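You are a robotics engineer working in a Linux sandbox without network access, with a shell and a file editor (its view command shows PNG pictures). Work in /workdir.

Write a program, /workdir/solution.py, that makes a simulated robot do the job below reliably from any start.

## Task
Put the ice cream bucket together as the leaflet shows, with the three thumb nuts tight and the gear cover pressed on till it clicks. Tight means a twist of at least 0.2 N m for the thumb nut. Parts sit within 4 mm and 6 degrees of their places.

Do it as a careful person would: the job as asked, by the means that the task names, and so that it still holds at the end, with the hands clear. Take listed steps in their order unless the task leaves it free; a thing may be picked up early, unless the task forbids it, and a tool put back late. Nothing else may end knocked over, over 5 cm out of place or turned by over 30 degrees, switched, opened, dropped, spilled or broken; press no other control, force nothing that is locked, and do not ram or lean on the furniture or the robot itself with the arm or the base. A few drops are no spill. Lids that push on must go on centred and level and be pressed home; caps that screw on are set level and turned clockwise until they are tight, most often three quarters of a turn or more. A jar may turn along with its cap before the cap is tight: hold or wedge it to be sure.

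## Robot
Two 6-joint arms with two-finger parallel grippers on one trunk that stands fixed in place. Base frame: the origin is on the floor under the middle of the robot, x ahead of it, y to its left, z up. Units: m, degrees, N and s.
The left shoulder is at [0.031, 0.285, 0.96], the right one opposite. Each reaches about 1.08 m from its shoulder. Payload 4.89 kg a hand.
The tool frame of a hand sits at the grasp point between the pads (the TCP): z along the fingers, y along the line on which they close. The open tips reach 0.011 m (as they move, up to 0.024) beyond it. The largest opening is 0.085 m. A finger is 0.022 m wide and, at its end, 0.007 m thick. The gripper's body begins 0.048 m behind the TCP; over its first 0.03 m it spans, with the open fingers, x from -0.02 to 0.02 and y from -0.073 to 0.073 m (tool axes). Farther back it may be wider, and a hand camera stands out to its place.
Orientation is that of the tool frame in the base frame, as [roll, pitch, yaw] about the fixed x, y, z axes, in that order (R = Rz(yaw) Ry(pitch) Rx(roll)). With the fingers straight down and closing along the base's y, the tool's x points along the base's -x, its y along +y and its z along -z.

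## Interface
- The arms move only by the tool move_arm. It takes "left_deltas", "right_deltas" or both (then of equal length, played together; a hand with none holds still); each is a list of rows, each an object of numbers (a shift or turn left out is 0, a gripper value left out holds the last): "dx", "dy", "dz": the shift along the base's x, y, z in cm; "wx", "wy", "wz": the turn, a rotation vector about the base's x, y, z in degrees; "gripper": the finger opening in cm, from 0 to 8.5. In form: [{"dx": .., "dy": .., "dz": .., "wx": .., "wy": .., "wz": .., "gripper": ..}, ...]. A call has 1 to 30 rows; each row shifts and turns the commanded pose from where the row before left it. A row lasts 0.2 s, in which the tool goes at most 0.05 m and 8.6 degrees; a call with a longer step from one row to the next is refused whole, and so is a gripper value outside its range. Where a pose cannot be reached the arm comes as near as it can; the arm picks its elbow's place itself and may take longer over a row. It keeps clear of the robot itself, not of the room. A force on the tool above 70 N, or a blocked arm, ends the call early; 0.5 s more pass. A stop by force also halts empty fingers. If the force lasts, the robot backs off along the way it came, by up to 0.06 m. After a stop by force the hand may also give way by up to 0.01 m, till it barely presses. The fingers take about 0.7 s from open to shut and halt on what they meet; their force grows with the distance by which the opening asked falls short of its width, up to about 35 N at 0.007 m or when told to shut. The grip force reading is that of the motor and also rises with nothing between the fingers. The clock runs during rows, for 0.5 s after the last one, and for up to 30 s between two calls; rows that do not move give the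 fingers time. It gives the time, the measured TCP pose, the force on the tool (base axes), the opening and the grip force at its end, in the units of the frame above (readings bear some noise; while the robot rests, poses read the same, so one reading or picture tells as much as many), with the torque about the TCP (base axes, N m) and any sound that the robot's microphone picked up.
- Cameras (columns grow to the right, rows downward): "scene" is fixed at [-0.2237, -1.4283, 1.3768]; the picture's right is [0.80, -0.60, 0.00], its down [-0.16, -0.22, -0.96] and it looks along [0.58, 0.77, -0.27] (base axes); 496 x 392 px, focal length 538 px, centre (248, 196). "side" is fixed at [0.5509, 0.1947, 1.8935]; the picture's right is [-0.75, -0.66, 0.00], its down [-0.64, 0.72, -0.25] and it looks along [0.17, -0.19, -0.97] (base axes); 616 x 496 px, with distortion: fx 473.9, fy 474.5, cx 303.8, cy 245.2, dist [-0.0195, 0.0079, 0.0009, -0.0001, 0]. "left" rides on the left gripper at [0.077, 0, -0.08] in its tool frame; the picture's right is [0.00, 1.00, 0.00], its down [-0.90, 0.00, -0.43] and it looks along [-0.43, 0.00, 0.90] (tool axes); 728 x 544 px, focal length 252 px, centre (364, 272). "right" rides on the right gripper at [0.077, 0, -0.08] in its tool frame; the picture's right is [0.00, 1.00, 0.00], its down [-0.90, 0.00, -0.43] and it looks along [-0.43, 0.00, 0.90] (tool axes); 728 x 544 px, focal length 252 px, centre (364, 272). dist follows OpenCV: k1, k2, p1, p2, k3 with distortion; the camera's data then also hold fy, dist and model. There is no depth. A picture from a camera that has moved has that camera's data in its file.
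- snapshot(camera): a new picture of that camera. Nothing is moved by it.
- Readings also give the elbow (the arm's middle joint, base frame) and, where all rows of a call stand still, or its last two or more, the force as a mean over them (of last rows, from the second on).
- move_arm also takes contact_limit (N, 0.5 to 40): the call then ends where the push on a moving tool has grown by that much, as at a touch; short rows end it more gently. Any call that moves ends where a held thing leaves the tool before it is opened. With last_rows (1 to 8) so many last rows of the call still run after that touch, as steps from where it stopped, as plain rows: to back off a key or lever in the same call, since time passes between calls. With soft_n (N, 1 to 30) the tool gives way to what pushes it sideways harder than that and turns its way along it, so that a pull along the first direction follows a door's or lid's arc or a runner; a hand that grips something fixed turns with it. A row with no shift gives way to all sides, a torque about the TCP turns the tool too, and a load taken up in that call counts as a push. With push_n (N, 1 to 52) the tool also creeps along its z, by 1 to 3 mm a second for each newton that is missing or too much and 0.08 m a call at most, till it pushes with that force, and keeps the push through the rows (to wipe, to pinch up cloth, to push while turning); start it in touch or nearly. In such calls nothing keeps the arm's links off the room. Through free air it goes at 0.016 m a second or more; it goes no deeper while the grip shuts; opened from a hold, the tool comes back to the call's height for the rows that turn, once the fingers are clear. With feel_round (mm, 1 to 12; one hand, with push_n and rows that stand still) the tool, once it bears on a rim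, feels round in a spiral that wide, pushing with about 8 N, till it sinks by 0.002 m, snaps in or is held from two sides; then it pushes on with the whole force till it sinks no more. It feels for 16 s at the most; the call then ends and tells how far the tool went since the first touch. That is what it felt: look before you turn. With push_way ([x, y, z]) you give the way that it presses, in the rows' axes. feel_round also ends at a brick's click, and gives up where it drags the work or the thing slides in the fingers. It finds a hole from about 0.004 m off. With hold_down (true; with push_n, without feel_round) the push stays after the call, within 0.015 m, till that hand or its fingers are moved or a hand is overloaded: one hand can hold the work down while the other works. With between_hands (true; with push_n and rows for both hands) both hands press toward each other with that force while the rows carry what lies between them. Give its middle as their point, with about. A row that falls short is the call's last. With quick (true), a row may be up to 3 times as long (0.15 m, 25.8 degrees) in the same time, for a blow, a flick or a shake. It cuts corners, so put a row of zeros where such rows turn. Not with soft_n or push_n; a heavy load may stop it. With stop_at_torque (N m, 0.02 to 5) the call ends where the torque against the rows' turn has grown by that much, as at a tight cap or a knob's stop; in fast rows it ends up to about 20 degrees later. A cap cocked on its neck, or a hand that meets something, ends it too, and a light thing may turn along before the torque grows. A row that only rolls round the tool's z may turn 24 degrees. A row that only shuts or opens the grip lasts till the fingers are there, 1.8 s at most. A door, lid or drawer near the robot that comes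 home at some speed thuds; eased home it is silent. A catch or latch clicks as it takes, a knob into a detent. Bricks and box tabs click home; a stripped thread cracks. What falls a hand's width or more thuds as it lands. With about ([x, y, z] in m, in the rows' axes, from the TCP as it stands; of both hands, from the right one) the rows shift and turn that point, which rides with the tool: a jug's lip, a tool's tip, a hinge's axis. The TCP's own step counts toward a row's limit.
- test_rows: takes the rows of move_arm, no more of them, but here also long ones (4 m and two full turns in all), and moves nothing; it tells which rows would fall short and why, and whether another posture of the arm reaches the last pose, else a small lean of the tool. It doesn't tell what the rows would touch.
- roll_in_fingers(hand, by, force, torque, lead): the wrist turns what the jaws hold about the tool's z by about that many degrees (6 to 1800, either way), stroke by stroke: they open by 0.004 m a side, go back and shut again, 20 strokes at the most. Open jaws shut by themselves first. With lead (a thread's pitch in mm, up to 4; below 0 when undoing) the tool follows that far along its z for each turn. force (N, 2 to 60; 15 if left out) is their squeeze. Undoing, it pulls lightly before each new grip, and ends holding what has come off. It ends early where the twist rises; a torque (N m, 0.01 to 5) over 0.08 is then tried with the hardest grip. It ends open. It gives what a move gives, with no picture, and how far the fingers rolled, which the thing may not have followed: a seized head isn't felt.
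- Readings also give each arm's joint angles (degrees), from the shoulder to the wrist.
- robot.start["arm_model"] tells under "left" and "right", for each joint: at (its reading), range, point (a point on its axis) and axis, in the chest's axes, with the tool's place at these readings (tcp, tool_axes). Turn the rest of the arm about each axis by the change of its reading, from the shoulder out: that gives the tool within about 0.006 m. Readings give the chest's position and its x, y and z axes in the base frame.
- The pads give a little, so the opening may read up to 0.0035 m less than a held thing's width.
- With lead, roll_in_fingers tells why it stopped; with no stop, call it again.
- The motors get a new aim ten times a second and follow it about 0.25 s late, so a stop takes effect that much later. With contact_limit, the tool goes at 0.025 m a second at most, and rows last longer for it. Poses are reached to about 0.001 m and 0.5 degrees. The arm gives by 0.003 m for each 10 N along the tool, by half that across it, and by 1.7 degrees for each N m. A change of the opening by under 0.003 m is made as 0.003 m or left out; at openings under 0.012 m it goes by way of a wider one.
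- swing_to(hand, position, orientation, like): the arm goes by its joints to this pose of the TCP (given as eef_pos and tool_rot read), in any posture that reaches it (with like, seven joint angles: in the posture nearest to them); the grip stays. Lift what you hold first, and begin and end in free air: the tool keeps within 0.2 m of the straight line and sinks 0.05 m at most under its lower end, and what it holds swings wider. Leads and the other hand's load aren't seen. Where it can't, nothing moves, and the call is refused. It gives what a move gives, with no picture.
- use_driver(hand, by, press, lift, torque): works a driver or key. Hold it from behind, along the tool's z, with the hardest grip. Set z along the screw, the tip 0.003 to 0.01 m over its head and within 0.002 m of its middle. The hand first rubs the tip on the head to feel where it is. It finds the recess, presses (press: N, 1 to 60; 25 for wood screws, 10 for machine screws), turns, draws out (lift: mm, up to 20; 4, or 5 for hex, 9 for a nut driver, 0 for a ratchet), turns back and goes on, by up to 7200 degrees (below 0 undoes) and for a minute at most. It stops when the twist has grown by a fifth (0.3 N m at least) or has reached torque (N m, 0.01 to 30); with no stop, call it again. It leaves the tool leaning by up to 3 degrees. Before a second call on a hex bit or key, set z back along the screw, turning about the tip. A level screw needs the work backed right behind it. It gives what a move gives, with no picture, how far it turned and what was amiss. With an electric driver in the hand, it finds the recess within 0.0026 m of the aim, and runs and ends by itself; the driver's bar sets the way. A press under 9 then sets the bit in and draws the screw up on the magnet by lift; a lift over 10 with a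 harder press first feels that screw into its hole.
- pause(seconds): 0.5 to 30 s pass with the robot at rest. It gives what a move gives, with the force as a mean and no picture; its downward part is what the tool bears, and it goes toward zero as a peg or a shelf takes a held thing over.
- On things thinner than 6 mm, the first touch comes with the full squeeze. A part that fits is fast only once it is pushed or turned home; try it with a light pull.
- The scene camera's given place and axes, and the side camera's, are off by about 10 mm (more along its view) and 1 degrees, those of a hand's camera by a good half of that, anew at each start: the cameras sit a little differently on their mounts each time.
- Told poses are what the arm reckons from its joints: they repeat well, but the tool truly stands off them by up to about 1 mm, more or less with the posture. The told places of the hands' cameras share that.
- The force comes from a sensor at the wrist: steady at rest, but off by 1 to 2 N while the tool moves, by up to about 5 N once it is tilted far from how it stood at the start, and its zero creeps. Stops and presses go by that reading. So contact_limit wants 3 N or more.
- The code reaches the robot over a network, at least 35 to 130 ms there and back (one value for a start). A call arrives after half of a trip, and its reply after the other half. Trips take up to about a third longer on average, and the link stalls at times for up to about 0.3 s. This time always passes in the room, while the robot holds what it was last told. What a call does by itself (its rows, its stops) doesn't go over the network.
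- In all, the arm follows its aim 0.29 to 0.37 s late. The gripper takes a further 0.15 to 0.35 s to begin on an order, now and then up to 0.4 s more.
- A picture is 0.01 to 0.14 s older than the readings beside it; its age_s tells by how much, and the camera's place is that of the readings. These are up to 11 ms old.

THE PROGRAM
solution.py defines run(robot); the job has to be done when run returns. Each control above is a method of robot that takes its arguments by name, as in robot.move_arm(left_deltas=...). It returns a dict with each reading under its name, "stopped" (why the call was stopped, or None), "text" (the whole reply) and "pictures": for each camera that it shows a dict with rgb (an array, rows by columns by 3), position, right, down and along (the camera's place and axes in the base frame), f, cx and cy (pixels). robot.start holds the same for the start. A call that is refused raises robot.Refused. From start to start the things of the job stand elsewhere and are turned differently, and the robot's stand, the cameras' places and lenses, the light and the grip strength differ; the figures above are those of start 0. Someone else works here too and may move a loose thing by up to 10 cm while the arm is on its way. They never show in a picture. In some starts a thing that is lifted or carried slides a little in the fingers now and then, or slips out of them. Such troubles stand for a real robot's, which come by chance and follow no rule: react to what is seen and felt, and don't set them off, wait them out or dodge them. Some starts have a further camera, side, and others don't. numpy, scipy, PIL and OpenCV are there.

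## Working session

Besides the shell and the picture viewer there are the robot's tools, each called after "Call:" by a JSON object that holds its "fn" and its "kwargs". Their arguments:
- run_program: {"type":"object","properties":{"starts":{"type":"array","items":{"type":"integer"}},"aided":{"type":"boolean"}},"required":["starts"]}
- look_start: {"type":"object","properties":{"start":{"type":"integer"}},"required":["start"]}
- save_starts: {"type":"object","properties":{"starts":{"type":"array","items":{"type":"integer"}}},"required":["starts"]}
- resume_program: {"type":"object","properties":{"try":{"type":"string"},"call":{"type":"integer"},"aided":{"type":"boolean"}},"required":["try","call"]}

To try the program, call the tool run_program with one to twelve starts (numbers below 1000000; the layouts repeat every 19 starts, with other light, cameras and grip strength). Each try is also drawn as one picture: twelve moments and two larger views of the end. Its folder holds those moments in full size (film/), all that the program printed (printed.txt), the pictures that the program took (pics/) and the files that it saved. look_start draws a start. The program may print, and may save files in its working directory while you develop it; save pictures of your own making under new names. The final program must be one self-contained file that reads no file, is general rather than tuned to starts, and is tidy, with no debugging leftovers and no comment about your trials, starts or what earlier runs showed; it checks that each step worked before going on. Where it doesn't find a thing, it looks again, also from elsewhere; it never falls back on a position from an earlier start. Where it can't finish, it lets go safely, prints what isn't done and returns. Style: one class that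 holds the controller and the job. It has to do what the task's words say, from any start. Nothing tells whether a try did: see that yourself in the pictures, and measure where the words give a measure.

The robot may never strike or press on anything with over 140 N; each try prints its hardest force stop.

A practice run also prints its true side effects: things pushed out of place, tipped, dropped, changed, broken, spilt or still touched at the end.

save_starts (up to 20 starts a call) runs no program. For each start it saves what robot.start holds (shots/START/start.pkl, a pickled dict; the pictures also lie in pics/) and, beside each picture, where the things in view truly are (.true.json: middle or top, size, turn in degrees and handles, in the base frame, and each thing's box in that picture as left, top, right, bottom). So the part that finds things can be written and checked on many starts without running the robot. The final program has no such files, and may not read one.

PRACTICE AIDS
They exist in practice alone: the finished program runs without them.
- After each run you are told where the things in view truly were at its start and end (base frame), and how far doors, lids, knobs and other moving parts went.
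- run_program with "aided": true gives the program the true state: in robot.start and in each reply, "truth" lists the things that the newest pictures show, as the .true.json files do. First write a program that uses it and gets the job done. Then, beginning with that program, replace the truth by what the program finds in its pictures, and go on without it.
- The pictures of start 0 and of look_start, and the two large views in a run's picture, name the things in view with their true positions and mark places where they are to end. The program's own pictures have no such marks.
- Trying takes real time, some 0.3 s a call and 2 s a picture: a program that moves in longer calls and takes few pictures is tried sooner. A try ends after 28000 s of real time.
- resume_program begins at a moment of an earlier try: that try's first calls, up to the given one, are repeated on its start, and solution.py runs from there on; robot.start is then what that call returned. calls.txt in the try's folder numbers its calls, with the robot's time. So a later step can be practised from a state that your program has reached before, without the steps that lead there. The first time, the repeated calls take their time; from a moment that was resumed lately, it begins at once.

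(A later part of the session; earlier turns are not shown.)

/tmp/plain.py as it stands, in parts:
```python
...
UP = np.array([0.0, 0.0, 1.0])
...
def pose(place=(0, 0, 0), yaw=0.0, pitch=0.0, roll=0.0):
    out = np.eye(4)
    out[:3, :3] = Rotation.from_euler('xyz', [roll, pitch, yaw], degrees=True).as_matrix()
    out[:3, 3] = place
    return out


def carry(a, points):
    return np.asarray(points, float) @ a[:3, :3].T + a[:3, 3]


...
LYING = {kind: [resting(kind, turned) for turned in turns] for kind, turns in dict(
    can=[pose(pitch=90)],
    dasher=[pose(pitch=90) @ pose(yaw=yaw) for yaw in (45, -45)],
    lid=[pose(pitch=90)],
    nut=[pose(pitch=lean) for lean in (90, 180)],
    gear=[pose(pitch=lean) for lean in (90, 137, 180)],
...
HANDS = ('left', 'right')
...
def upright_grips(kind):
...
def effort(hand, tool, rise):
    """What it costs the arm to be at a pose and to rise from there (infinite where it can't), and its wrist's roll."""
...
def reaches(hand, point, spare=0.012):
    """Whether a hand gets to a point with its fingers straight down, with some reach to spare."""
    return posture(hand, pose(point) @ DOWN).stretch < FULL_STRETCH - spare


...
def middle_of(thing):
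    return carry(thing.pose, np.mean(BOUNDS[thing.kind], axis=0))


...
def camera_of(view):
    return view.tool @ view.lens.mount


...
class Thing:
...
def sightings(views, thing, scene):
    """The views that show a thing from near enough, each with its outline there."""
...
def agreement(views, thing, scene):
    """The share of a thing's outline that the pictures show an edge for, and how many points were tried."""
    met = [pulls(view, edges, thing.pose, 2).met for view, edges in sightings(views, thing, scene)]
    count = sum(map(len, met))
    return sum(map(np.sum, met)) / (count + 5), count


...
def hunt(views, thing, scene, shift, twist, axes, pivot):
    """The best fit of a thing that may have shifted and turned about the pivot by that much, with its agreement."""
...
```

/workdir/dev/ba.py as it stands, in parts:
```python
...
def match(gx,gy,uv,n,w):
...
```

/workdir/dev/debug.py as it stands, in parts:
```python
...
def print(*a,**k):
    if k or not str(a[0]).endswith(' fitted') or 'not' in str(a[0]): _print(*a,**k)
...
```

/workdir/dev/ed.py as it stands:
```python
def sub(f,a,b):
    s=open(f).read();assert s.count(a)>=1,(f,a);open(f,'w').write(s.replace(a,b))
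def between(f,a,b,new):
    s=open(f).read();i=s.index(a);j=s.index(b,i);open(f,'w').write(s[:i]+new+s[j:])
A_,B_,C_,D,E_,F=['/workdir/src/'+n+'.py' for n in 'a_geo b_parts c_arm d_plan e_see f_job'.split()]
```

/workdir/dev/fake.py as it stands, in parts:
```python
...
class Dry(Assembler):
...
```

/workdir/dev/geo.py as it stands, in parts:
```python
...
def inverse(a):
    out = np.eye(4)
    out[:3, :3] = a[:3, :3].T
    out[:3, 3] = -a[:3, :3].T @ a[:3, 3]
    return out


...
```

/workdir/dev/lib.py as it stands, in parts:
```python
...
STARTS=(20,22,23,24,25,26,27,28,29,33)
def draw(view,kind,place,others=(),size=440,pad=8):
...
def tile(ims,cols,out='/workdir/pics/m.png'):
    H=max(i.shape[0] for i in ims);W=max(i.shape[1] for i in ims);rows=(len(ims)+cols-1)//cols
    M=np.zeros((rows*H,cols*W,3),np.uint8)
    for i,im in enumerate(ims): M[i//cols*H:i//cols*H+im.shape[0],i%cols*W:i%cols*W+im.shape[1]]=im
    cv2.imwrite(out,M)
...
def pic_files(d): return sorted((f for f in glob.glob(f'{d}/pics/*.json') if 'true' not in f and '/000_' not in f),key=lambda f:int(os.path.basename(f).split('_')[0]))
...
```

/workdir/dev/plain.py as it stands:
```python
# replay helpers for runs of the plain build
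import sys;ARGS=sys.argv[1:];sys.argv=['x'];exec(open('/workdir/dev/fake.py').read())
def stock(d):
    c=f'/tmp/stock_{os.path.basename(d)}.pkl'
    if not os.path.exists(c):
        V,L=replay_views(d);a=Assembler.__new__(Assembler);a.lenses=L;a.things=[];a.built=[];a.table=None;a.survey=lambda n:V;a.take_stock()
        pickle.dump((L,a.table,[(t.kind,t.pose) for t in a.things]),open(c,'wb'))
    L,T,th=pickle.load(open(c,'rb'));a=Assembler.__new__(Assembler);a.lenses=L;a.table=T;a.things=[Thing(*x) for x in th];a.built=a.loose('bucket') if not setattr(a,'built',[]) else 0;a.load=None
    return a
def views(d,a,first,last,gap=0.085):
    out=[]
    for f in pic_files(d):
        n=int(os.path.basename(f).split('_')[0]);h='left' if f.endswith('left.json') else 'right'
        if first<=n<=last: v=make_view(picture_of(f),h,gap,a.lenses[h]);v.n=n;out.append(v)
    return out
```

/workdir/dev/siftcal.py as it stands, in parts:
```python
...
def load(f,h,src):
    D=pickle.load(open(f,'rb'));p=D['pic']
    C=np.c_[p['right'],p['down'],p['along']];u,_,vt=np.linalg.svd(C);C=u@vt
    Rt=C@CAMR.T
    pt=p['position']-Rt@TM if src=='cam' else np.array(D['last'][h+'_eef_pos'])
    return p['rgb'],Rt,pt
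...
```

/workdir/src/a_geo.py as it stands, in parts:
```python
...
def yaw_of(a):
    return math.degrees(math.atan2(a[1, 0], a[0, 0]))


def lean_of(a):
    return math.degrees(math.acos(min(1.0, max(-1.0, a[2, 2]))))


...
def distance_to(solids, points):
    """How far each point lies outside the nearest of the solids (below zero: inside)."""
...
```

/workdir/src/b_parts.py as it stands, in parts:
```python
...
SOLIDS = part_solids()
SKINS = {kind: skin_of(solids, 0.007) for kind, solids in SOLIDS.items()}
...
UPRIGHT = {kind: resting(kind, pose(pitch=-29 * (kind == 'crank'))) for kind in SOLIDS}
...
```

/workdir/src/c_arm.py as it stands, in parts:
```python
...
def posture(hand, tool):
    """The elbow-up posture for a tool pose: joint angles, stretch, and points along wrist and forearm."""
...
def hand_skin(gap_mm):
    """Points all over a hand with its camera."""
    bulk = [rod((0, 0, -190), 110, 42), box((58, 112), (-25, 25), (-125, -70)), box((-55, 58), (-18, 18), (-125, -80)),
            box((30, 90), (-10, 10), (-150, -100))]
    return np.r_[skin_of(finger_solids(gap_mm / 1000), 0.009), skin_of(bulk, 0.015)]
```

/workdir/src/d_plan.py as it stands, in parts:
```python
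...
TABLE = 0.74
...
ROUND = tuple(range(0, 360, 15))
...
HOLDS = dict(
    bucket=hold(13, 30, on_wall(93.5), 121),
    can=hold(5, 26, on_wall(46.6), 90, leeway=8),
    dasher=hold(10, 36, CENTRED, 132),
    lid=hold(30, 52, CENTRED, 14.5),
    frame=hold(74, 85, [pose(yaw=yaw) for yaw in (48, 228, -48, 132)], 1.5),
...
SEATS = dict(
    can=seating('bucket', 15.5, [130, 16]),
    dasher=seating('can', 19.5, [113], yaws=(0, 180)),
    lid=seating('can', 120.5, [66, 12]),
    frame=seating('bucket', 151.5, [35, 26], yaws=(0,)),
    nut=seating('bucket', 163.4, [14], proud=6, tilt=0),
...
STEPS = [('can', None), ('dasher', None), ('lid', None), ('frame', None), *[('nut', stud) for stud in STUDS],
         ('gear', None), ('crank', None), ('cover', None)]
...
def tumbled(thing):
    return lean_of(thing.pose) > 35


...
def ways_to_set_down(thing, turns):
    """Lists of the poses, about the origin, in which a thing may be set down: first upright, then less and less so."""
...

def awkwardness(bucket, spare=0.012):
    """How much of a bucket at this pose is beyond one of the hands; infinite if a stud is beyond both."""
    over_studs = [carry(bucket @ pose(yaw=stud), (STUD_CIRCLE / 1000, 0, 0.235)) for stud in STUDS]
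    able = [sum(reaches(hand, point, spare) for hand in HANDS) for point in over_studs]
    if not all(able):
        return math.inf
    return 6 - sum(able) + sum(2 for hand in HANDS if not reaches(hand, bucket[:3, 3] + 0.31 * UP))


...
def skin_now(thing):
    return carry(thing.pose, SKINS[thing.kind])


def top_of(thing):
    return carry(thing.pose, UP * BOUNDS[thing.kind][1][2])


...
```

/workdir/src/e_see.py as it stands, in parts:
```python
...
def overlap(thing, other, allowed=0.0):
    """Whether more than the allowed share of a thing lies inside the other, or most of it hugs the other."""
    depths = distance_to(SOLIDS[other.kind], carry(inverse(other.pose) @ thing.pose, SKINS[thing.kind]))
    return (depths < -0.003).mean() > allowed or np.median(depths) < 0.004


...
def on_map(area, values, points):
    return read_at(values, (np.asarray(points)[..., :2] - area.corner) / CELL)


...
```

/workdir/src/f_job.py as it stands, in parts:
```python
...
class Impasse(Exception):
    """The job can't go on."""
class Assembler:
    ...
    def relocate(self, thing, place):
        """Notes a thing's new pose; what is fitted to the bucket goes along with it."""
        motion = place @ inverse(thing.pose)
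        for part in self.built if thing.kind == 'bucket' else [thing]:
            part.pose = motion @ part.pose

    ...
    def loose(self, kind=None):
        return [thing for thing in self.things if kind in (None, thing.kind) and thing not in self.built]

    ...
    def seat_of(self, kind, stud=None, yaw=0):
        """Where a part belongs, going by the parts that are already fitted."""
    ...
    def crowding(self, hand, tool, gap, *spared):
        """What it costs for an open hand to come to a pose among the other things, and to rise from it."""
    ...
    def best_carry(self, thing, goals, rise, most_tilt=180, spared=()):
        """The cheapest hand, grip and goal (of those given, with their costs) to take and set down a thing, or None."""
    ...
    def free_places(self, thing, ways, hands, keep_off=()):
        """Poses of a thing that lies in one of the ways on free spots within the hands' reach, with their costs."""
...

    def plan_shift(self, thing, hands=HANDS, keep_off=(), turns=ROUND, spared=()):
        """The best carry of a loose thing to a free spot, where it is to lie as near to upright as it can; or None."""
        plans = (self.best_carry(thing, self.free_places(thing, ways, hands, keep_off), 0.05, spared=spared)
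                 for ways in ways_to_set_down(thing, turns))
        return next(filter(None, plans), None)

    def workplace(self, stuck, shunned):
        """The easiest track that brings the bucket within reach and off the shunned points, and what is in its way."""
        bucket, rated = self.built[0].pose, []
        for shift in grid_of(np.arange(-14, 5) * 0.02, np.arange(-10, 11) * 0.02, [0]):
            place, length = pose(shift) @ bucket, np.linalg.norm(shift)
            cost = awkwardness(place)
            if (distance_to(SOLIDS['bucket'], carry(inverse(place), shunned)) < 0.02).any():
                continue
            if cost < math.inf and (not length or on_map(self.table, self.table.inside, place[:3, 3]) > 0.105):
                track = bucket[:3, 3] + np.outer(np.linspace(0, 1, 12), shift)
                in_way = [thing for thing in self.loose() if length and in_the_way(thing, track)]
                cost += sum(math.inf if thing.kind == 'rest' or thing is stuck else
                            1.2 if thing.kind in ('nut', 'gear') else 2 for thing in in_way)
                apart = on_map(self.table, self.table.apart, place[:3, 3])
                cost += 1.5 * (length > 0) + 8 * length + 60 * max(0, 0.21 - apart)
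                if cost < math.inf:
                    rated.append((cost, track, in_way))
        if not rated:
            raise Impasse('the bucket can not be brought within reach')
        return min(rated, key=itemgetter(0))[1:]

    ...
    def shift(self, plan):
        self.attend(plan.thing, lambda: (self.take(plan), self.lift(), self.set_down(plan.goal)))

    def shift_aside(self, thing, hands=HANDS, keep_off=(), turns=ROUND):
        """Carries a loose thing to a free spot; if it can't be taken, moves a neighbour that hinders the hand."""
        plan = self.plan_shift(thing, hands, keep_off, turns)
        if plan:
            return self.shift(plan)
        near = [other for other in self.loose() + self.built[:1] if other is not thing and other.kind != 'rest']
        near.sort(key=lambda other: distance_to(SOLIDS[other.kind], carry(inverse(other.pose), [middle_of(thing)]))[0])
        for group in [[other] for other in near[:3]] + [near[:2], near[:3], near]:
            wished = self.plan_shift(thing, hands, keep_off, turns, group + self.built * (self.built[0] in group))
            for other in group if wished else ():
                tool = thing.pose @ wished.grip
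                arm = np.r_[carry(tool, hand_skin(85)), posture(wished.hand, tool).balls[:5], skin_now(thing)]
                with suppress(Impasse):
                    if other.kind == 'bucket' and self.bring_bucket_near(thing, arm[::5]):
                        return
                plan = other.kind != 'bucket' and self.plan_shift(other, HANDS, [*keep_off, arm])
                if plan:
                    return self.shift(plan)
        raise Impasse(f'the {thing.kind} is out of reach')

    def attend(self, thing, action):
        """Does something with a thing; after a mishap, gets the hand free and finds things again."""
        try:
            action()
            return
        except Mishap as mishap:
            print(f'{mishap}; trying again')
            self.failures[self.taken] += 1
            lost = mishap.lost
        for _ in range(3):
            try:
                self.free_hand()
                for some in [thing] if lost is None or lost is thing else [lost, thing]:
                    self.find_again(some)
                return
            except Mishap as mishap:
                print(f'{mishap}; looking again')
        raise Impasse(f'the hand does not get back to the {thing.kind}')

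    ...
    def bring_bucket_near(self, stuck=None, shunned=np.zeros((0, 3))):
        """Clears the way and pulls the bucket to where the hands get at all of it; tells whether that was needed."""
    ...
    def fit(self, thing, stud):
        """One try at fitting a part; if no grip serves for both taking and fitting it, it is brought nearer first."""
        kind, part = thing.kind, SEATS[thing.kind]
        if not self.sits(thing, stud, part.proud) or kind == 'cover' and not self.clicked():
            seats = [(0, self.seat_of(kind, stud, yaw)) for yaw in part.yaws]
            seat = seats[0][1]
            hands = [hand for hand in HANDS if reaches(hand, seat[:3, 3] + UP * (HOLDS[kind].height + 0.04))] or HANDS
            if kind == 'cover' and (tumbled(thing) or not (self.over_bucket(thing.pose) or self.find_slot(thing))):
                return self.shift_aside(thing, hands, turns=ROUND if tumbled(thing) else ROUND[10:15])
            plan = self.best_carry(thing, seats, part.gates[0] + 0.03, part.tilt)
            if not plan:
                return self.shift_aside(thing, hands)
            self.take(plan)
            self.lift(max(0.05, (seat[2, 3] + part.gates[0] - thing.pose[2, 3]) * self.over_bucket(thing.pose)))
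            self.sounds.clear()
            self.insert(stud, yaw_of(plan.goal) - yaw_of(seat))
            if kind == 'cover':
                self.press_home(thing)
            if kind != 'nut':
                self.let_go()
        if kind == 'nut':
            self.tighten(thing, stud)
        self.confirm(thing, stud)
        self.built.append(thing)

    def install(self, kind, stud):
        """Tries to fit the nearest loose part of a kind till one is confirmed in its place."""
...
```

View /workdir/pics/m.png

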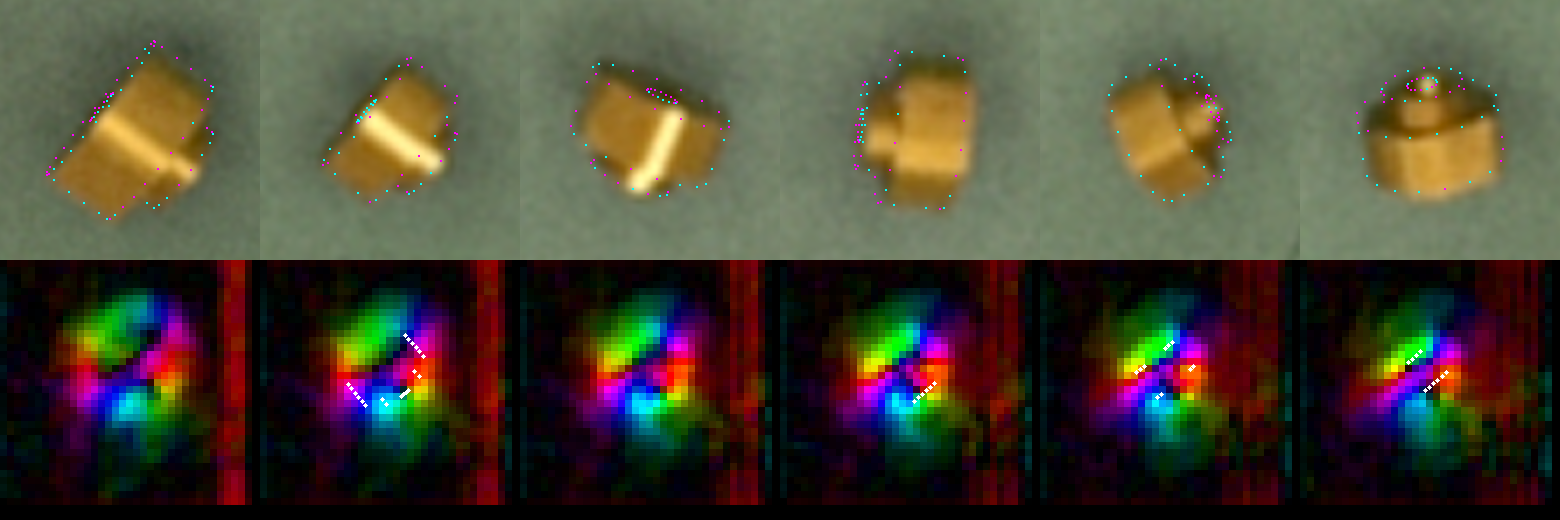

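```bash
cd /workdir && cat > /tmp/a.py <<'E'
exec(open('/workdir/dev/plain.py').read())
d='runs/022_start100';a=stock(d);V=views(d,a,322,430)
ly=LYING['nut'][0];ims=[]
for v in V:
    P=np.array([0.723,0.386,0.754]);s=carry(inverse(camera_of(v)),P)
    t=Thing('nut',pose((0.723,0.386,0.74),230)@ly)
    if np.linalg.norm(s)<0.42 and sightings([v],t,[]):
        q,sh=hunt([v],t,[],(6,6,1),(2,2,20),np.eye(3),P);t.pose=q
        print(v.n,'d %.2f'%np.linalg.norm(s),middle_of(t)*1000,round(np.degrees(np.arctan2(q[1,2],q[0,2]))),'%.2f/%d'%agreement([v],t,[]));ims.append(draw(v,'nut',q,size=200))
tile(ims[:16],8)
E
python /tmp/a.py
```

```text
322 d 0.21 [726.3  385.21 752.76] -129 0.68/80
324 d 0.32 [725.72 384.59 753.45] -129 0.51/58
326 d 0.31 [724.2  384.28 754.27] -130 0.45/55
328 d 0.30 [724.53 384.26 753.65] -128 0.63/62
331 d 0.33 [722.9  386.91 752.84] -105 0.30/62
333 d 0.32 [723.77 385.21 754.14] -115 0.29/60
354 d 0.39 [724.64 384.8  753.87] -129 0.62/60
362 d 0.35 [723.08 386.04 753.84] -112 0.37/60
364 d 0.41 [729.2  380.97 753.22] -134 0.62/60
385 d 0.40 [724.77 384.06 753.44] -130 0.51/62
391 d 0.40 [725.07 383.26 753.29] -136 0.48/56
393 d 0.39 [723.43 385.16 753.25] -111 0.30/61
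396 d 0.38 [725.08 383.58 752.72] -132 0.44/61
416 d 0.41 [725.03 383.92 753.98] -133 0.44/56
425 d 0.36 [726.6  384.47 753.13] -128 0.44/58
427 d 0.40 [724.57 384.48 752.95] -127 0.52/41
```

View /workdir/pics/m.png

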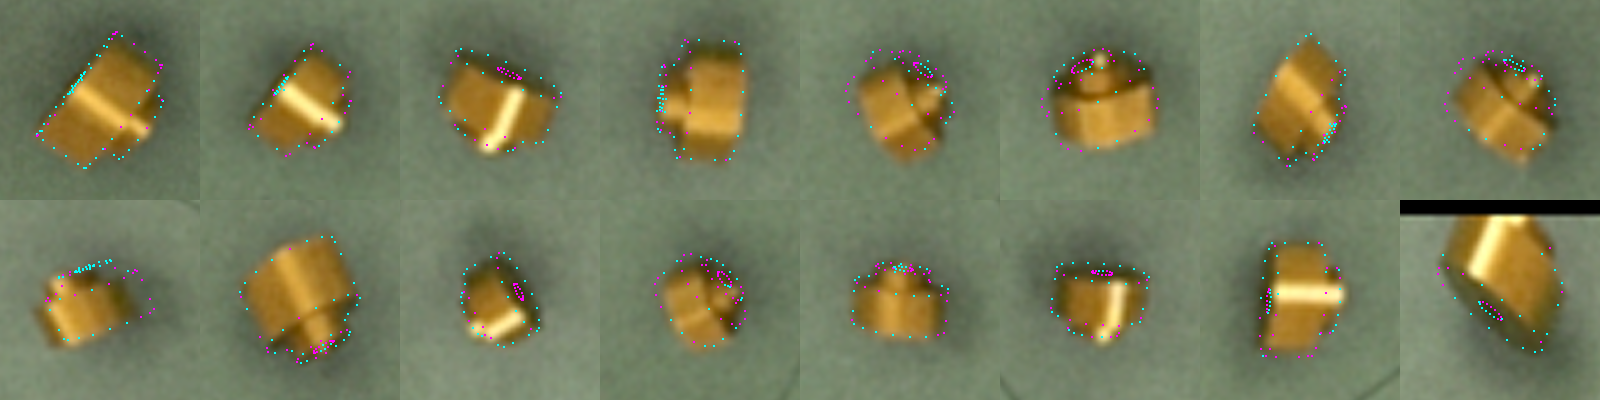

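```bash
cd /workdir && cat > /tmp/a.py <<'E'
exec(open('/workdir/dev/plain.py').read())
d='runs/022_start110';fs=pic_files(d);out=[]
for f in fs:
    n=int(os.path.basename(f).split('_')[0]);p=json.load(open(f))
    if 440<n<720: out.append('%d%s(%.2f %.2f %.2f)'%(n,f[-9],*p['position']))
print(' '.join(out))
E
python /tmp/a.py
```

```text
441l(0.65 0.37 0.91) 443l(0.65 0.37 0.85) 445l(0.65 0.37 0.86) 448l(0.65 0.37 0.90) 450l(0.66 0.13 1.07) 452l(0.66 0.13 1.04) 454l(0.66 0.13 1.04) 456l(0.66 0.13 1.04) 461l(0.64 0.14 1.05) 463l(0.68 0.03 1.05) 465l(0.67 -0.12 1.06) 467l(0.69 -0.14 0.98) 469l(0.69 -0.14 0.93) 472l(0.69 -0.14 0.98) 476l(0.73 0.11 1.06) 478l(0.73 0.12 1.04) 480l(0.72 0.11 1.04) 482l(0.72 0.11 1.04) 485l(0.72 0.11 1.05) 487l(0.72 0.11 1.04) 489l(0.72 0.11 1.04) 491l(0.72 0.11 1.04) 498l(0.73 0.01 1.05) 500l(0.64 0.08 1.05) 503l(0.64 0.09 1.10) 505l(0.63 0.19 1.05) 507l(0.67 0.31 1.05) 509l(0.67 0.20 1.05) 511l(0.64 0.08 1.05) 515i(0.64 -0.39 1.06) 517i(0.77 -0.21 1.06) 519i(0.99 -0.27 1.06) 522i(0.77 -0.57 1.06) 524i(0.99 -0.50 1.06) 526i(0.98 -0.47 1.06) 528i(0.90 -0.42 1.07) 530i(0.90 -0.43 0.94) 532i(0.90 -0.43 0.89) 535i(0.90 -0.43 0.94) 537i(0.89 -0.42 0.93) 542i(0.89 -0.42 0.94) 544i(0.78 -0.56 1.06) 546i(0.64 -0.39 1.06) 548i(0.75 -0.20 1.06) 550i(0.97 -0.25 1.06) 554i(0.99 -0.47 1.06) 556i(0.97 -0.46 1.06) 558i(0.89 -0.41 1.07) 560i(0.89 -0.41 0.94) 562i(0.89 -0.42 0.89) 565i(0.89 -0.41 0.94) 567i(0.89 -0.41 0.93) 572i(0.89 -0.41 0.94) 574i(0.79 -0.56 1.06) 576i(0.64 -0.39 1.06) 578i(0.75 -0.20 1.06) 580i(0.97 -0.25 1.06) 583i(0.99 -0.47 1.06) 585i(0.97 -0.46 1.06) 587i(0.89 -0.41 1.07) 589i(0.89 -0.41 0.94) 591i(0.89 -0.41 0.89) 594i(0.89 -0.41 0.94) 597i(0.89 -0.42 0.93) 602i(0.89 -0.41 0.94) 604i(0.78 -0.56 1.06) 606i(0.64 -0.39 1.06) 608i(0.75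 -0.20 1.06) 610i(0.97 -0.25 1.06) 613i(0.99 -0.47 1.06) 615i(0.97 -0.46 1.06) 617i(0.89 -0.41 1.07) 619i(0.89 -0.41 0.94) 621i(0.89 -0.41 0.89) 626i(0.89 -0.41 0.99) 628i(0.92 -0.43 1.06) 630i(0.80 -0.48 1.06) 632i(0.77 -0.56 1.06) 634i(0.63 -0.39 1.06) 636i(0.74 -0.20 1.06) 638i(0.96 -0.25 1.06) 642i(0.98 -0.47 1.06) 644i(0.96 -0.46 1.06) 646i(0.88 -0.41 1.07) 648i(0.88 -0.41 0.94) 650i(0.88 -0.41 0.89) 653i(0.88 -0.41 0.94) 655i(0.87 -0.41 0.93) 660i(0.87 -0.41 0.94) 662i(0.76 -0.56 1.06) 664i(0.61 -0.40 1.06) 666i(0.72 -0.20 1.06) 668i(0.94 -0.25 1.06) 671i(0.97 -0.47 1.06) 673i(0.95 -0.46 1.06) 675i(0.87 -0.41 1.07) 677i(0.87 -0.41 0.94) 679i(0.87 -0.41 0.89) 682i(0.87 -0.41 0.94) 684i(0.87 -0.41 0.93) 689i(0.87 -0.41 0.94) 692i(0.76 -0.56 1.06) 694i(0.61 -0.40 1.06) 696i(0.72 -0.20 1.06) 698i(0.94 -0.25 1.06) 701i(0.97 -0.47 1.06) 703i(0.95 -0.46 1.06) 705i(0.87 -0.41 1.07) 707i(0.87 -0.41 0.94) 709i(0.87 -0.41 0.89) 712i(0.87 -0.41 0.94) 714i(0.87 -0.41 0.93) 719i(0.87 -0.41 0.94)
```

View /workdir/runs/022_start110/film.png

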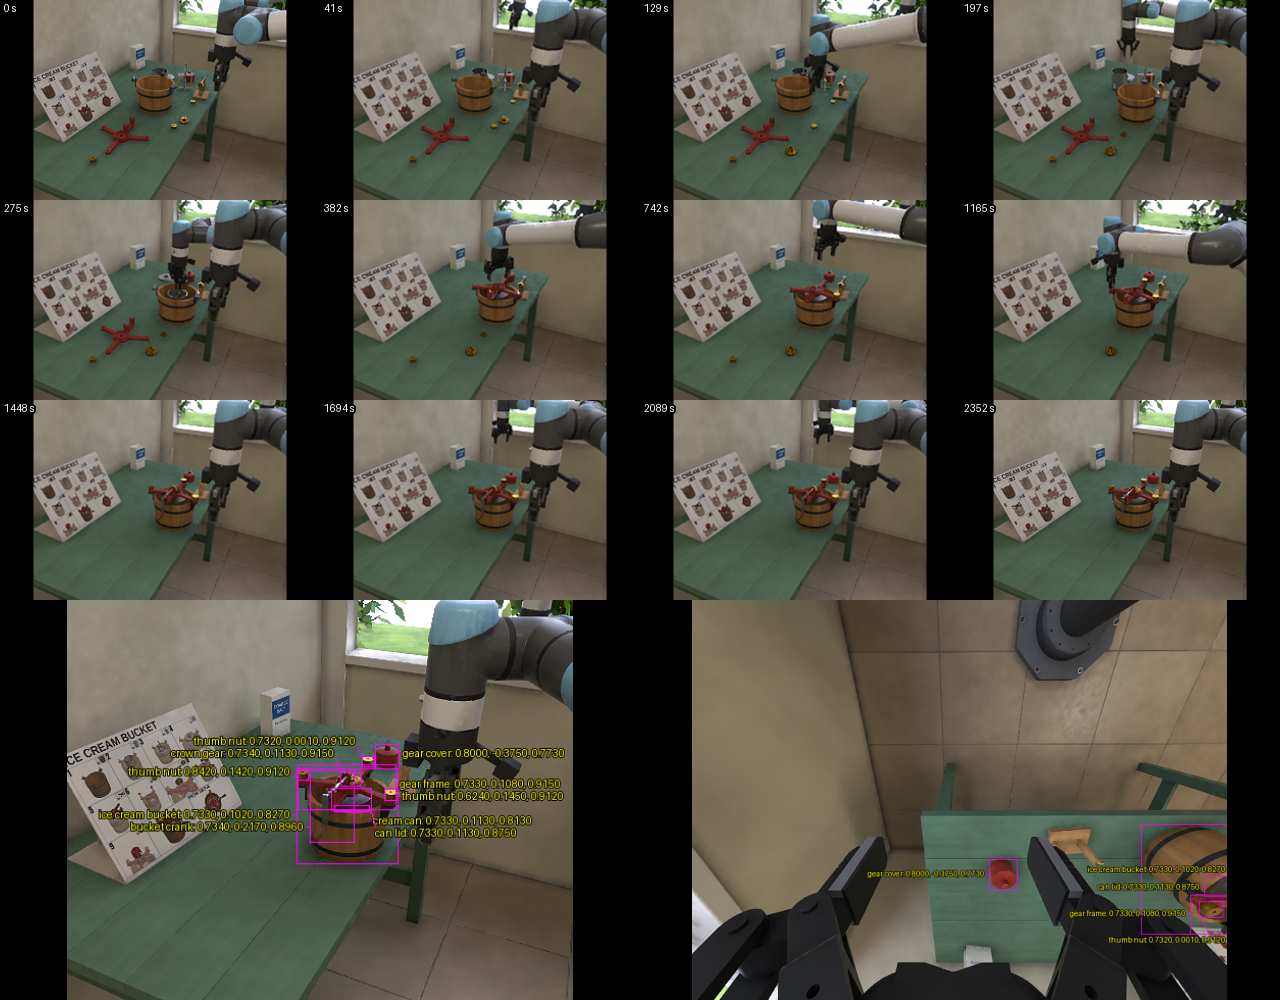

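```bash
cd /workdir && cat dev/fake2.py; cat > /tmp/a.py <<'E'
exec(open('/workdir/dev/plain.py').read())
seat=pose((0.733,0.113,0.9035),89)
for h in HANDS:
    print(h,reaches(h,seat[:3,3]+UP*0.09),sum(effort(h,seat@g,0.07)[0]<math.inf for g,t in upright_grips('cover') if t==0))
E
python /tmp/a.py
```

```text
import sys;ARGS=sys.argv[1:];sys.argv=['x'];exec(open('/workdir/dev/fake.py').read())
from multiprocessing import Pool
TB=pickle.load(open('/tmp/tables.pkl','rb'));_p=print
class Dry2(Dry):
    def set_down(self,p):
        t=self.load.thing;Dry.set_down(self,p);l=lean_of(t.pose);self.log.append('L%.0f'%l);m=middle_of(t)
        if 35<l<50: t.pose=pose((*m[:2],TABLE))@UPRIGHT[t.kind]
        elif t.kind=='gear' and 80<l<100: t.pose=pose((*m[:2],TABLE),np.degrees(np.arctan2(t.pose[1,2],t.pose[0,2])))@LYING['gear'][1]
    def install(self,kind,stud):
        if kind!=self.kind:
            t=self.loose(kind)[0];t.pose=self.seat_of(kind,stud);self.built.append(t);return
        if kind=='nut' and stud!=STUDS[2]:
            t=self.loose(kind)[-1];t.pose=self.seat_of(kind,stud);self.built.append(t);return
        t=min(self.loose(kind), key=lambda thing: np.linalg.norm((thing.pose - self.seat_of(kind,stud))[:3, 3]));m=middle_of(t);g=np.random.default_rng(self.seed)
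        while True:
            k=g.integers(len(LYING[kind]));t.pose=pose((*(m[:2]+g.uniform(-.09,.09,2)-(0.03,0)),TABLE),g.uniform(0,360))@LYING[kind][k]
            if on_map(self.table,self.table.inside,middle_of(t))>0.02 and on_map(self.table,self.table.apart,skin_now(t)).min()>0.01 and all(distance_to(SOLIDS[o.kind],carry(inverse(o.pose)@t.pose,SKINS[kind])).min()>0 and not overlap(t,o) for o in self.things if o is not t): break
        self.log=['L%.0f@(%.2f %.2f) top %.0f |'%(lean_of(t.pose),*middle_of(t)[:2],np.degrees(np.arctan2(t.pose[1,2],t.pose[0,2])))];self.t0=time.time()
        Dry.install(self,kind,stud);raise StopIteration
def one(a):
    global print
    kind,seed=a;s=STARTS[seed%10];D=Dry2(s,TB[s]);D.kind=kind;D.seed=seed;print=lambda *a:D.log.append('['+' '.join(map(str,a))[:45]+']') if 'fitted'not in str(a[0])[-7:] else None
    try: D.work();ok='FAIL'
    except StopIteration: ok='ok'
    return f'{kind} {seed} {ok} {time.time()-D.t0:.0f}s '+' '.join(D.log)[:330]
if __name__=='__main__':
    lo,hi=map(int,ARGS[:2])
    with Pool(2) as p:
        for r in p.imap(one,[(k,i) for k in ARGS[2:] for i in range(lo,hi)]): _p(r,flush=True)
left True 23
right True 0
```

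```bash
cd /workdir && cat > /tmp/e.py <<'E'
exec(open('/workdir/dev/ed.py').read())
between(F,"            seat = seats[0][1]\n","            if kind == 'cover' and (tumbled(thing)","""            seat, rise = seats[0][1], part.gates[0] + 0.03
            hands = [hand for hand in HANDS if can_seat(hand, kind, seat, rise)] or HANDS
""")
sub(F,"self.best_carry(thing, seats, part.gates[0] + 0.03, part.tilt)","self.best_carry(thing, seats, rise, part.tilt)")
sub(D,'''def awkwardness(''','''def can_seat(hand, kind, seat, rise):
    """Whether a hand has a grip with which it can lower a part from that height onto its seat."""
    return any(tilt <= SEATS[kind].tilt and effort(hand, seat @ grip, rise)[0] < math.inf
               for grip, tilt in upright_grips(kind))


def awkwardness(''')
E
python /tmp/e.py; cat > dev/fake4.py <<'E'
# fuzz: bucket anywhere it may be left, one part anywhere on the table: fake4.py lo hi kinds
import sys;ARGS=sys.argv[1:];sys.argv=['x'];exec(open('/workdir/dev/fake.py').read())
from multiprocessing import Pool
TB=pickle.load(open('/tmp/tables.pkl','rb'));_p=print
def free(D,t,edge=0.02):
    return on_map(D.table,D.table.inside,skin_now(t)).min()>edge and on_map(D.table,D.table.apart,skin_now(t)).min()>0.02 and all(distance_to(SOLIDS[o.kind],carry(inverse(o.pose)@t.pose,SKINS[t.kind])).min()>0.01 and not overlap(t,o) for o in D.things if o is not t)
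def one(a):
    global print
    kind,seed=a;s=STARTS[seed%10];D=Dry(s,TB[s]);g=np.random.default_rng(seed+1000*len(kind));print=lambda *a:D.log.append('['+' '.join(map(str,a))[:45]+']')
    steps=[i for i,(k,_) in enumerate(STEPS) if k==kind];n=steps[g.integers(len(steps))];stud=STEPS[n][1];b=D.built[0]
    for k,st in STEPS[:n]:
        t=D.loose(k)[0];t.pose=D.seat_of(k,st);D.built.append(t)
    t=D.loose(kind)[0];keep=D.things;D.things=[o for o in keep if o not in D.built[1:] and o is not t]
    for _ in range(3000):
        D.relocate(b,pose((g.uniform(0.64,0.82),g.uniform(-0.18,0.18),TABLE),g.uniform(0,360)))
        if awkwardness(b.pose)<=3 and free(D,b,0) and on_map(D.table,D.table.apart,b.pose[:3,3])>0.19: break
    else: return f'{kind} {seed} skip'
    D.things=keep
    while True:
        t.pose=pose((g.uniform(0.6,1.1),g.uniform(-0.6,0.55),TABLE),g.uniform(0,360))@UPRIGHT[kind]
        if free(D,t): break
    D.log=['B(%.2f %.2f %.0f) @(%.2f %.2f %.0f)|'%(*b.pose[:2,3],yaw_of(b.pose),*middle_of(t)[:2],yaw_of(t.pose))];t0=time.time()
    try: D.install(kind,stud);ok='ok'
    except Impasse as e: ok='FAIL '+str(e)
    takes=sum(bool(re.match(r'\w+:[lr]\d',x)) for x in D.log)
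    return f'{kind} {seed} {ok} takes={takes} {time.time()-t0:.0f}s '+' '.join(D.log)[:260]
if __name__=='__main__':
    lo,hi=map(int,ARGS[:2])
    with Pool(2) as p:
        for r in p.imap(one,[(k,i) for k in ARGS[2:] for i in range(lo,hi)]): _p(r,flush=True)
E
timeout 570 python dev/fake4.py 0 40 cover crank gear nut > /tmp/f4.txt; wc -l /tmp/f4.txt; grep -v "ok takes=[12] " /tmp/f4.txt | cut -c1-260
```

```text
160 /tmp/f4.txt
crank 2 FAIL the crank could not be fitted takes=16 74s B(0.74 -0.05 -115) @(0.98 -0.11 -158)| cover:r0 >(0.90 -0.32) cover:r0 >(0.90 -0.32) cover:r0 >(0.90 -0.32) cover:r0 >(0.90 -0.32) cover:r0 >(0.90 -0.32) cover:r0 >(0.90 -0.32) cover:r0 >(0.90 -0.32) cove
crank 7 FAIL the crank is out of reach takes=0 4s B(0.74 -0.16 9) @(1.06 -0.37 -117)|
crank 11 FAIL the crank could not be fitted takes=16 15s B(0.74 -0.13 20) @(0.86 0.05 134)| crank:l1 >(0.92 -0.00) crank:l1 >(0.92 -0.00) crank:l1 >(0.92 -0.00) crank:l1 >(0.92 -0.00) crank:l1 >(0.92 -0.00) crank:l1 >(0.92 -0.00) crank:l1 >(0.92 -0.00) crank:l
crank 21 FAIL the crank is out of reach takes=0 4s B(0.75 0.03 104) @(1.06 -0.46 -88)|
crank 23 FAIL the crank is out of reach takes=0 4s B(0.78 -0.11 -99) @(1.03 -0.00 -94)|
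crank 25 FAIL the crank could not be fitted takes=16 24s B(0.80 0.07 -20) @(0.78 -0.15 -144)| crank:r11 >(0.86 -0.14) crank:r19 >(0.86 -0.14) crank:r19 >(0.86 -0.14) crank:r19 >(0.86 -0.14) crank:r19 >(0.86 -0.14) crank:r19 >(0.86 -0.14) crank:r19 >(0.86 -0.14
crank 32 FAIL the crank could not be fitted takes=16 13s B(0.76 -0.02 141) @(0.95 -0.17 158)| crank:r11 >(1.03 -0.19) crank:r11 >(1.03 -0.19) crank:r11 >(1.03 -0.19) crank:r11 >(1.03 -0.19) crank:r11 >(1.03 -0.19) crank:r11 >(1.03 -0.19) crank:r11 >(1.03 -0.19
crank 34 FAIL the crank is out of reach takes=0 4s B(0.73 -0.06 -31) @(1.10 -0.53 -111)|
crank 36 FAIL the crank could not be fitted takes=16 15s B(0.76 -0.15 -80) @(0.81 0.49 -157)| crank:l19 >(0.90 0.49) crank:l19 >(0.90 0.49) crank:l19 >(0.90 0.49) crank:l19 >(0.90 0.49) crank:l19 >(0.90 0.49) crank:l19 >(0.90 0.49) crank:l19 >(0.90 0.49) crank
nut 5 ok takes=3 7s B(0.69 0.05 178) @(0.74 -0.32 122)| gear:l0 >(0.67 0.40) bucket:l0 pull(0.06 0.14)->(0.75 0.19) nut:l0
nut 17 ok takes=3 5s B(0.74 0.15 82) @(0.66 0.24 -0)| nut:l30 >(0.68 0.35) nut:r30 >(0.75 -0.07) nut:l0
nut 24 ok takes=3 4s B(0.78 -0.09 27) @(0.78 0.05 -28)| nut:l30 >(0.78 0.13) nut:l20 >(0.70 0.10) nut:l0
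nut 34 ok takes=3 7s B(0.75 0.17 -23) @(0.77 -0.28 -4)| nut:r20 >(0.73 -0.22) bucket:l10 pull(-0.02 -0.20)->(0.73 -0.03) nut:l0
```

```bash
cd /workdir && cat > /tmp/e.py <<'E'
exec(open('/workdir/dev/ed.py').read())
between(D,"def can_seat(","def awkwardness(",'''def seating_holds(kind, seat, rise):
    """Up to a dozen hands and grips that can lower a part from that height onto its seat, easy ones and hard ones."""
    rated = [(effort(hand, seat @ grip, rise)[0] + tilt, hand, grip)
             for hand in HANDS for grip, tilt in upright_grips(kind) if tilt <= SEATS[kind].tilt]
    holds = [(hand, grip) for cost, hand, grip in sorted(rated, key=itemgetter(0)) if cost < math.inf]
    return holds[::1 + len(holds) // 12]


''')
between(F,"    def plan_shift(","    def workplace(",'''    def can_take(self, thing, place, holds):
        """Whether a thing that lay at that pose could be taken with one of the hands and grips."""
        return any(effort(hand, place @ grip, 0.05)[0] < math.inf
                   and self.crowding(hand, place @ grip, HOLDS[thing.kind].opening, thing) < 40 for hand, grip in holds)

    def plan_shift(self, thing, holds=(), keep_off=(), turns=ROUND, spared=()):
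        """The best carry of a loose thing to a free spot, or None.  It is to lie there as near to upright as it can,
        and if it may be, so that it can be taken with one of the holds."""
        for ways in ways_to_set_down(thing, turns):
            places = self.free_places(thing, ways, list(dict(holds)) or HANDS, keep_off)
            handy = [(cost, place) for cost, place in places
                     if lean_of(place) < 35 and self.can_take(thing, place, holds)]
            for goals in filter(None, (handy, places)):
                plan = self.best_carry(thing, goals, 0.05, spared=spared)
                if plan:
                    return plan
        return None

''')
between(F,"    def shift_aside(","    def attend(",'''    def shift_aside(self, thing, holds=(), keep_off=(), turns=ROUND):
        """Carries a loose thing to a free spot; if it can't be taken, moves a neighbour that hinders the hand."""
        plan = self.plan_shift(thing, holds, keep_off, turns)
        if plan:
            return self.shift(plan)
        near = [other for other in self.loose() + self.built[:1] if other is not thing and other.kind != 'rest']
        near.sort(key=lambda other: distance_from(other, [middle_of(thing)]))
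        for group in [[other] for other in near[:3]] + [near[:2], near[:3], near]:
            wished = self.plan_shift(thing, holds, keep_off, turns, group + self.built * (self.built[0] in group))
            if not wished:
                continue
            tool = thing.pose @ wished.grip
            arm = np.r_[carry(tool, hand_skin(85)), posture(wished.hand, tool).balls[:5], skin_now(thing)]
            for other in sorted(group, key=lambda other: distance_from(other, arm)):
                with suppress(Impasse):
                    if other.kind == 'bucket' and self.bring_bucket_near(thing, arm[::5]):
                        return
                plan = other.kind != 'bucket' and self.plan_shift(other, (), [*keep_off, arm, skin_now(other)])
                if plan:
                    return self.shift(plan)
        raise Impasse(f'the {thing.kind} is out of reach')

''')
sub(D,'''def top_of(thing):''','''def distance_from(thing, points):
    return distance_to(SOLIDS[thing.kind], carry(inverse(thing.pose), points)).min()


def top_of(thing):''')
sub(F,"            hands = [hand for hand in HANDS if can_seat(hand, kind, seat, rise)] or HANDS\n","            holds = seating_holds(kind, seat, rise)\n")
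sub(F,"self.shift_aside(thing, hands, turns=","self.shift_aside(thing, holds, turns=")
sub(F,"return self.shift_aside(thing, hands)","return self.shift_aside(thing, holds)")
E
python /tmp/e.py; timeout 570 python dev/fake4.py 0 40 crank cover > /tmp/f4.txt; wc -l /tmp/f4.txt; grep -v "ok takes=[12] " /tmp/f4.txt | cut -c1-260
```

```text
80 /tmp/f4.txt
crank 2 FAIL the crank could not be fitted takes=16 224s B(0.74 -0.05 -115) @(0.98 -0.11 -158)| cover:r0 >(0.83 -0.37) cover:r0 >(0.75 -0.47) cover:r0 >(0.83 -0.37) cover:r0 >(0.75 -0.47) cover:r0 >(0.83 -0.37) cover:r0 >(0.75 -0.47) cover:r0 >(0.83 -0.37) cov
crank 7 FAIL the crank is out of reach takes=0 15s B(0.74 -0.16 9) @(1.06 -0.37 -117)|
crank 21 FAIL the crank is out of reach takes=0 14s B(0.75 0.03 104) @(1.06 -0.46 -88)|
crank 23 FAIL the crank is out of reach takes=0 17s B(0.78 -0.11 -99) @(1.03 -0.00 -94)|
crank 34 FAIL the crank is out of reach takes=0 13s B(0.73 -0.06 -31) @(1.10 -0.53 -111)|
```

```bash
cd /workdir; ls; ls dev src; wc -l src/*; cat dev/build.sh; cat dev/ed.py; cat dev/plain.py
```

```text
dev
pics
runs
shots
solution.py
src
src_run020
start0
dev:
ba.pkl
ba.py
ba1.py
ba2.py
base.py
build.sh
cal004.pkl
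crop.py
debug.py
e1.py
e2.py
e3.py
e4.py
e5.py
e6.py
e7.py
e8.py
e9.py
ed.py
fake.py
fake2.py
fake3.py
fake4.py
geo.py
grip.py
lg.sh
lib.py
meas.py
mont.py
ov2.py
overlay.py
plain.py
probe1.py
probe2.py
shapes0.py
shapes1.py
siftcal.py
solution_v1.py
t1.py
t2.py
t3.py
t4.py
t5.py
t6.py
t7.py
t8.py
t9.py

src:
a_geo.py
b_parts.py
c_arm.py
d_plan.py
e_see.py
f_job.py
  196 src/a_geo.py
   73 src/b_parts.py
  103 src/c_arm.py
  183 src/d_plan.py
  452 src/e_see.py
  853 src/f_job.py
 1860 total
#!/bin/bash
cd /workdir; cat src/a_geo.py src/b_parts.py src/c_arm.py src/d_plan.py src/e_see.py src/f_job.py "$@" > solution.py; python -c "import ast;ast.parse(open('solution.py').read())"; wc -l solution.py
def sub(f,a,b):
    s=open(f).read();assert s.count(a)>=1,(f,a);open(f,'w').write(s.replace(a,b))
def between(f,a,b,new):
    s=open(f).read();i=s.index(a);j=s.index(b,i);open(f,'w').write(s[:i]+new+s[j:])
A_,B_,C_,D,E_,F=['/workdir/src/'+n+'.py' for n in 'a_geo b_parts c_arm d_plan e_see f_job'.split()]
# replay helpers for runs of the plain build
import sys;ARGS=sys.argv[1:];sys.argv=['x'];exec(open('/workdir/dev/fake.py').read())
def stock(d):
    c=f'/tmp/stock_{os.path.basename(d)}.pkl'
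    if not os.path.exists(c):
        V,L=replay_views(d);a=Assembler.__new__(Assembler);a.lenses=L;a.things=[];a.built=[];a.table=None;a.survey=lambda n:V;a.take_stock()
        pickle.dump((L,a.table,[(t.kind,t.pose) for t in a.things]),open(c,'wb'))
    L,T,th=pickle.load(open(c,'rb'));a=Assembler.__new__(Assembler);a.lenses=L;a.table=T;a.things=[Thing(*x) for x in th];a.built=a.loose('bucket') if not setattr(a,'built',[]) else 0;a.load=None
    return a
def views(d,a,first,last,gap=0.085):
    out=[]
    for f in pic_files(d):
        n=int(os.path.basename(f).split('_')[0]);h='left' if f.endswith('left.json') else 'right'
        if first<=n<=last: v=make_view(picture_of(f),h,gap,a.lenses[h]);v.n=n;out.append(v)
    return out
```

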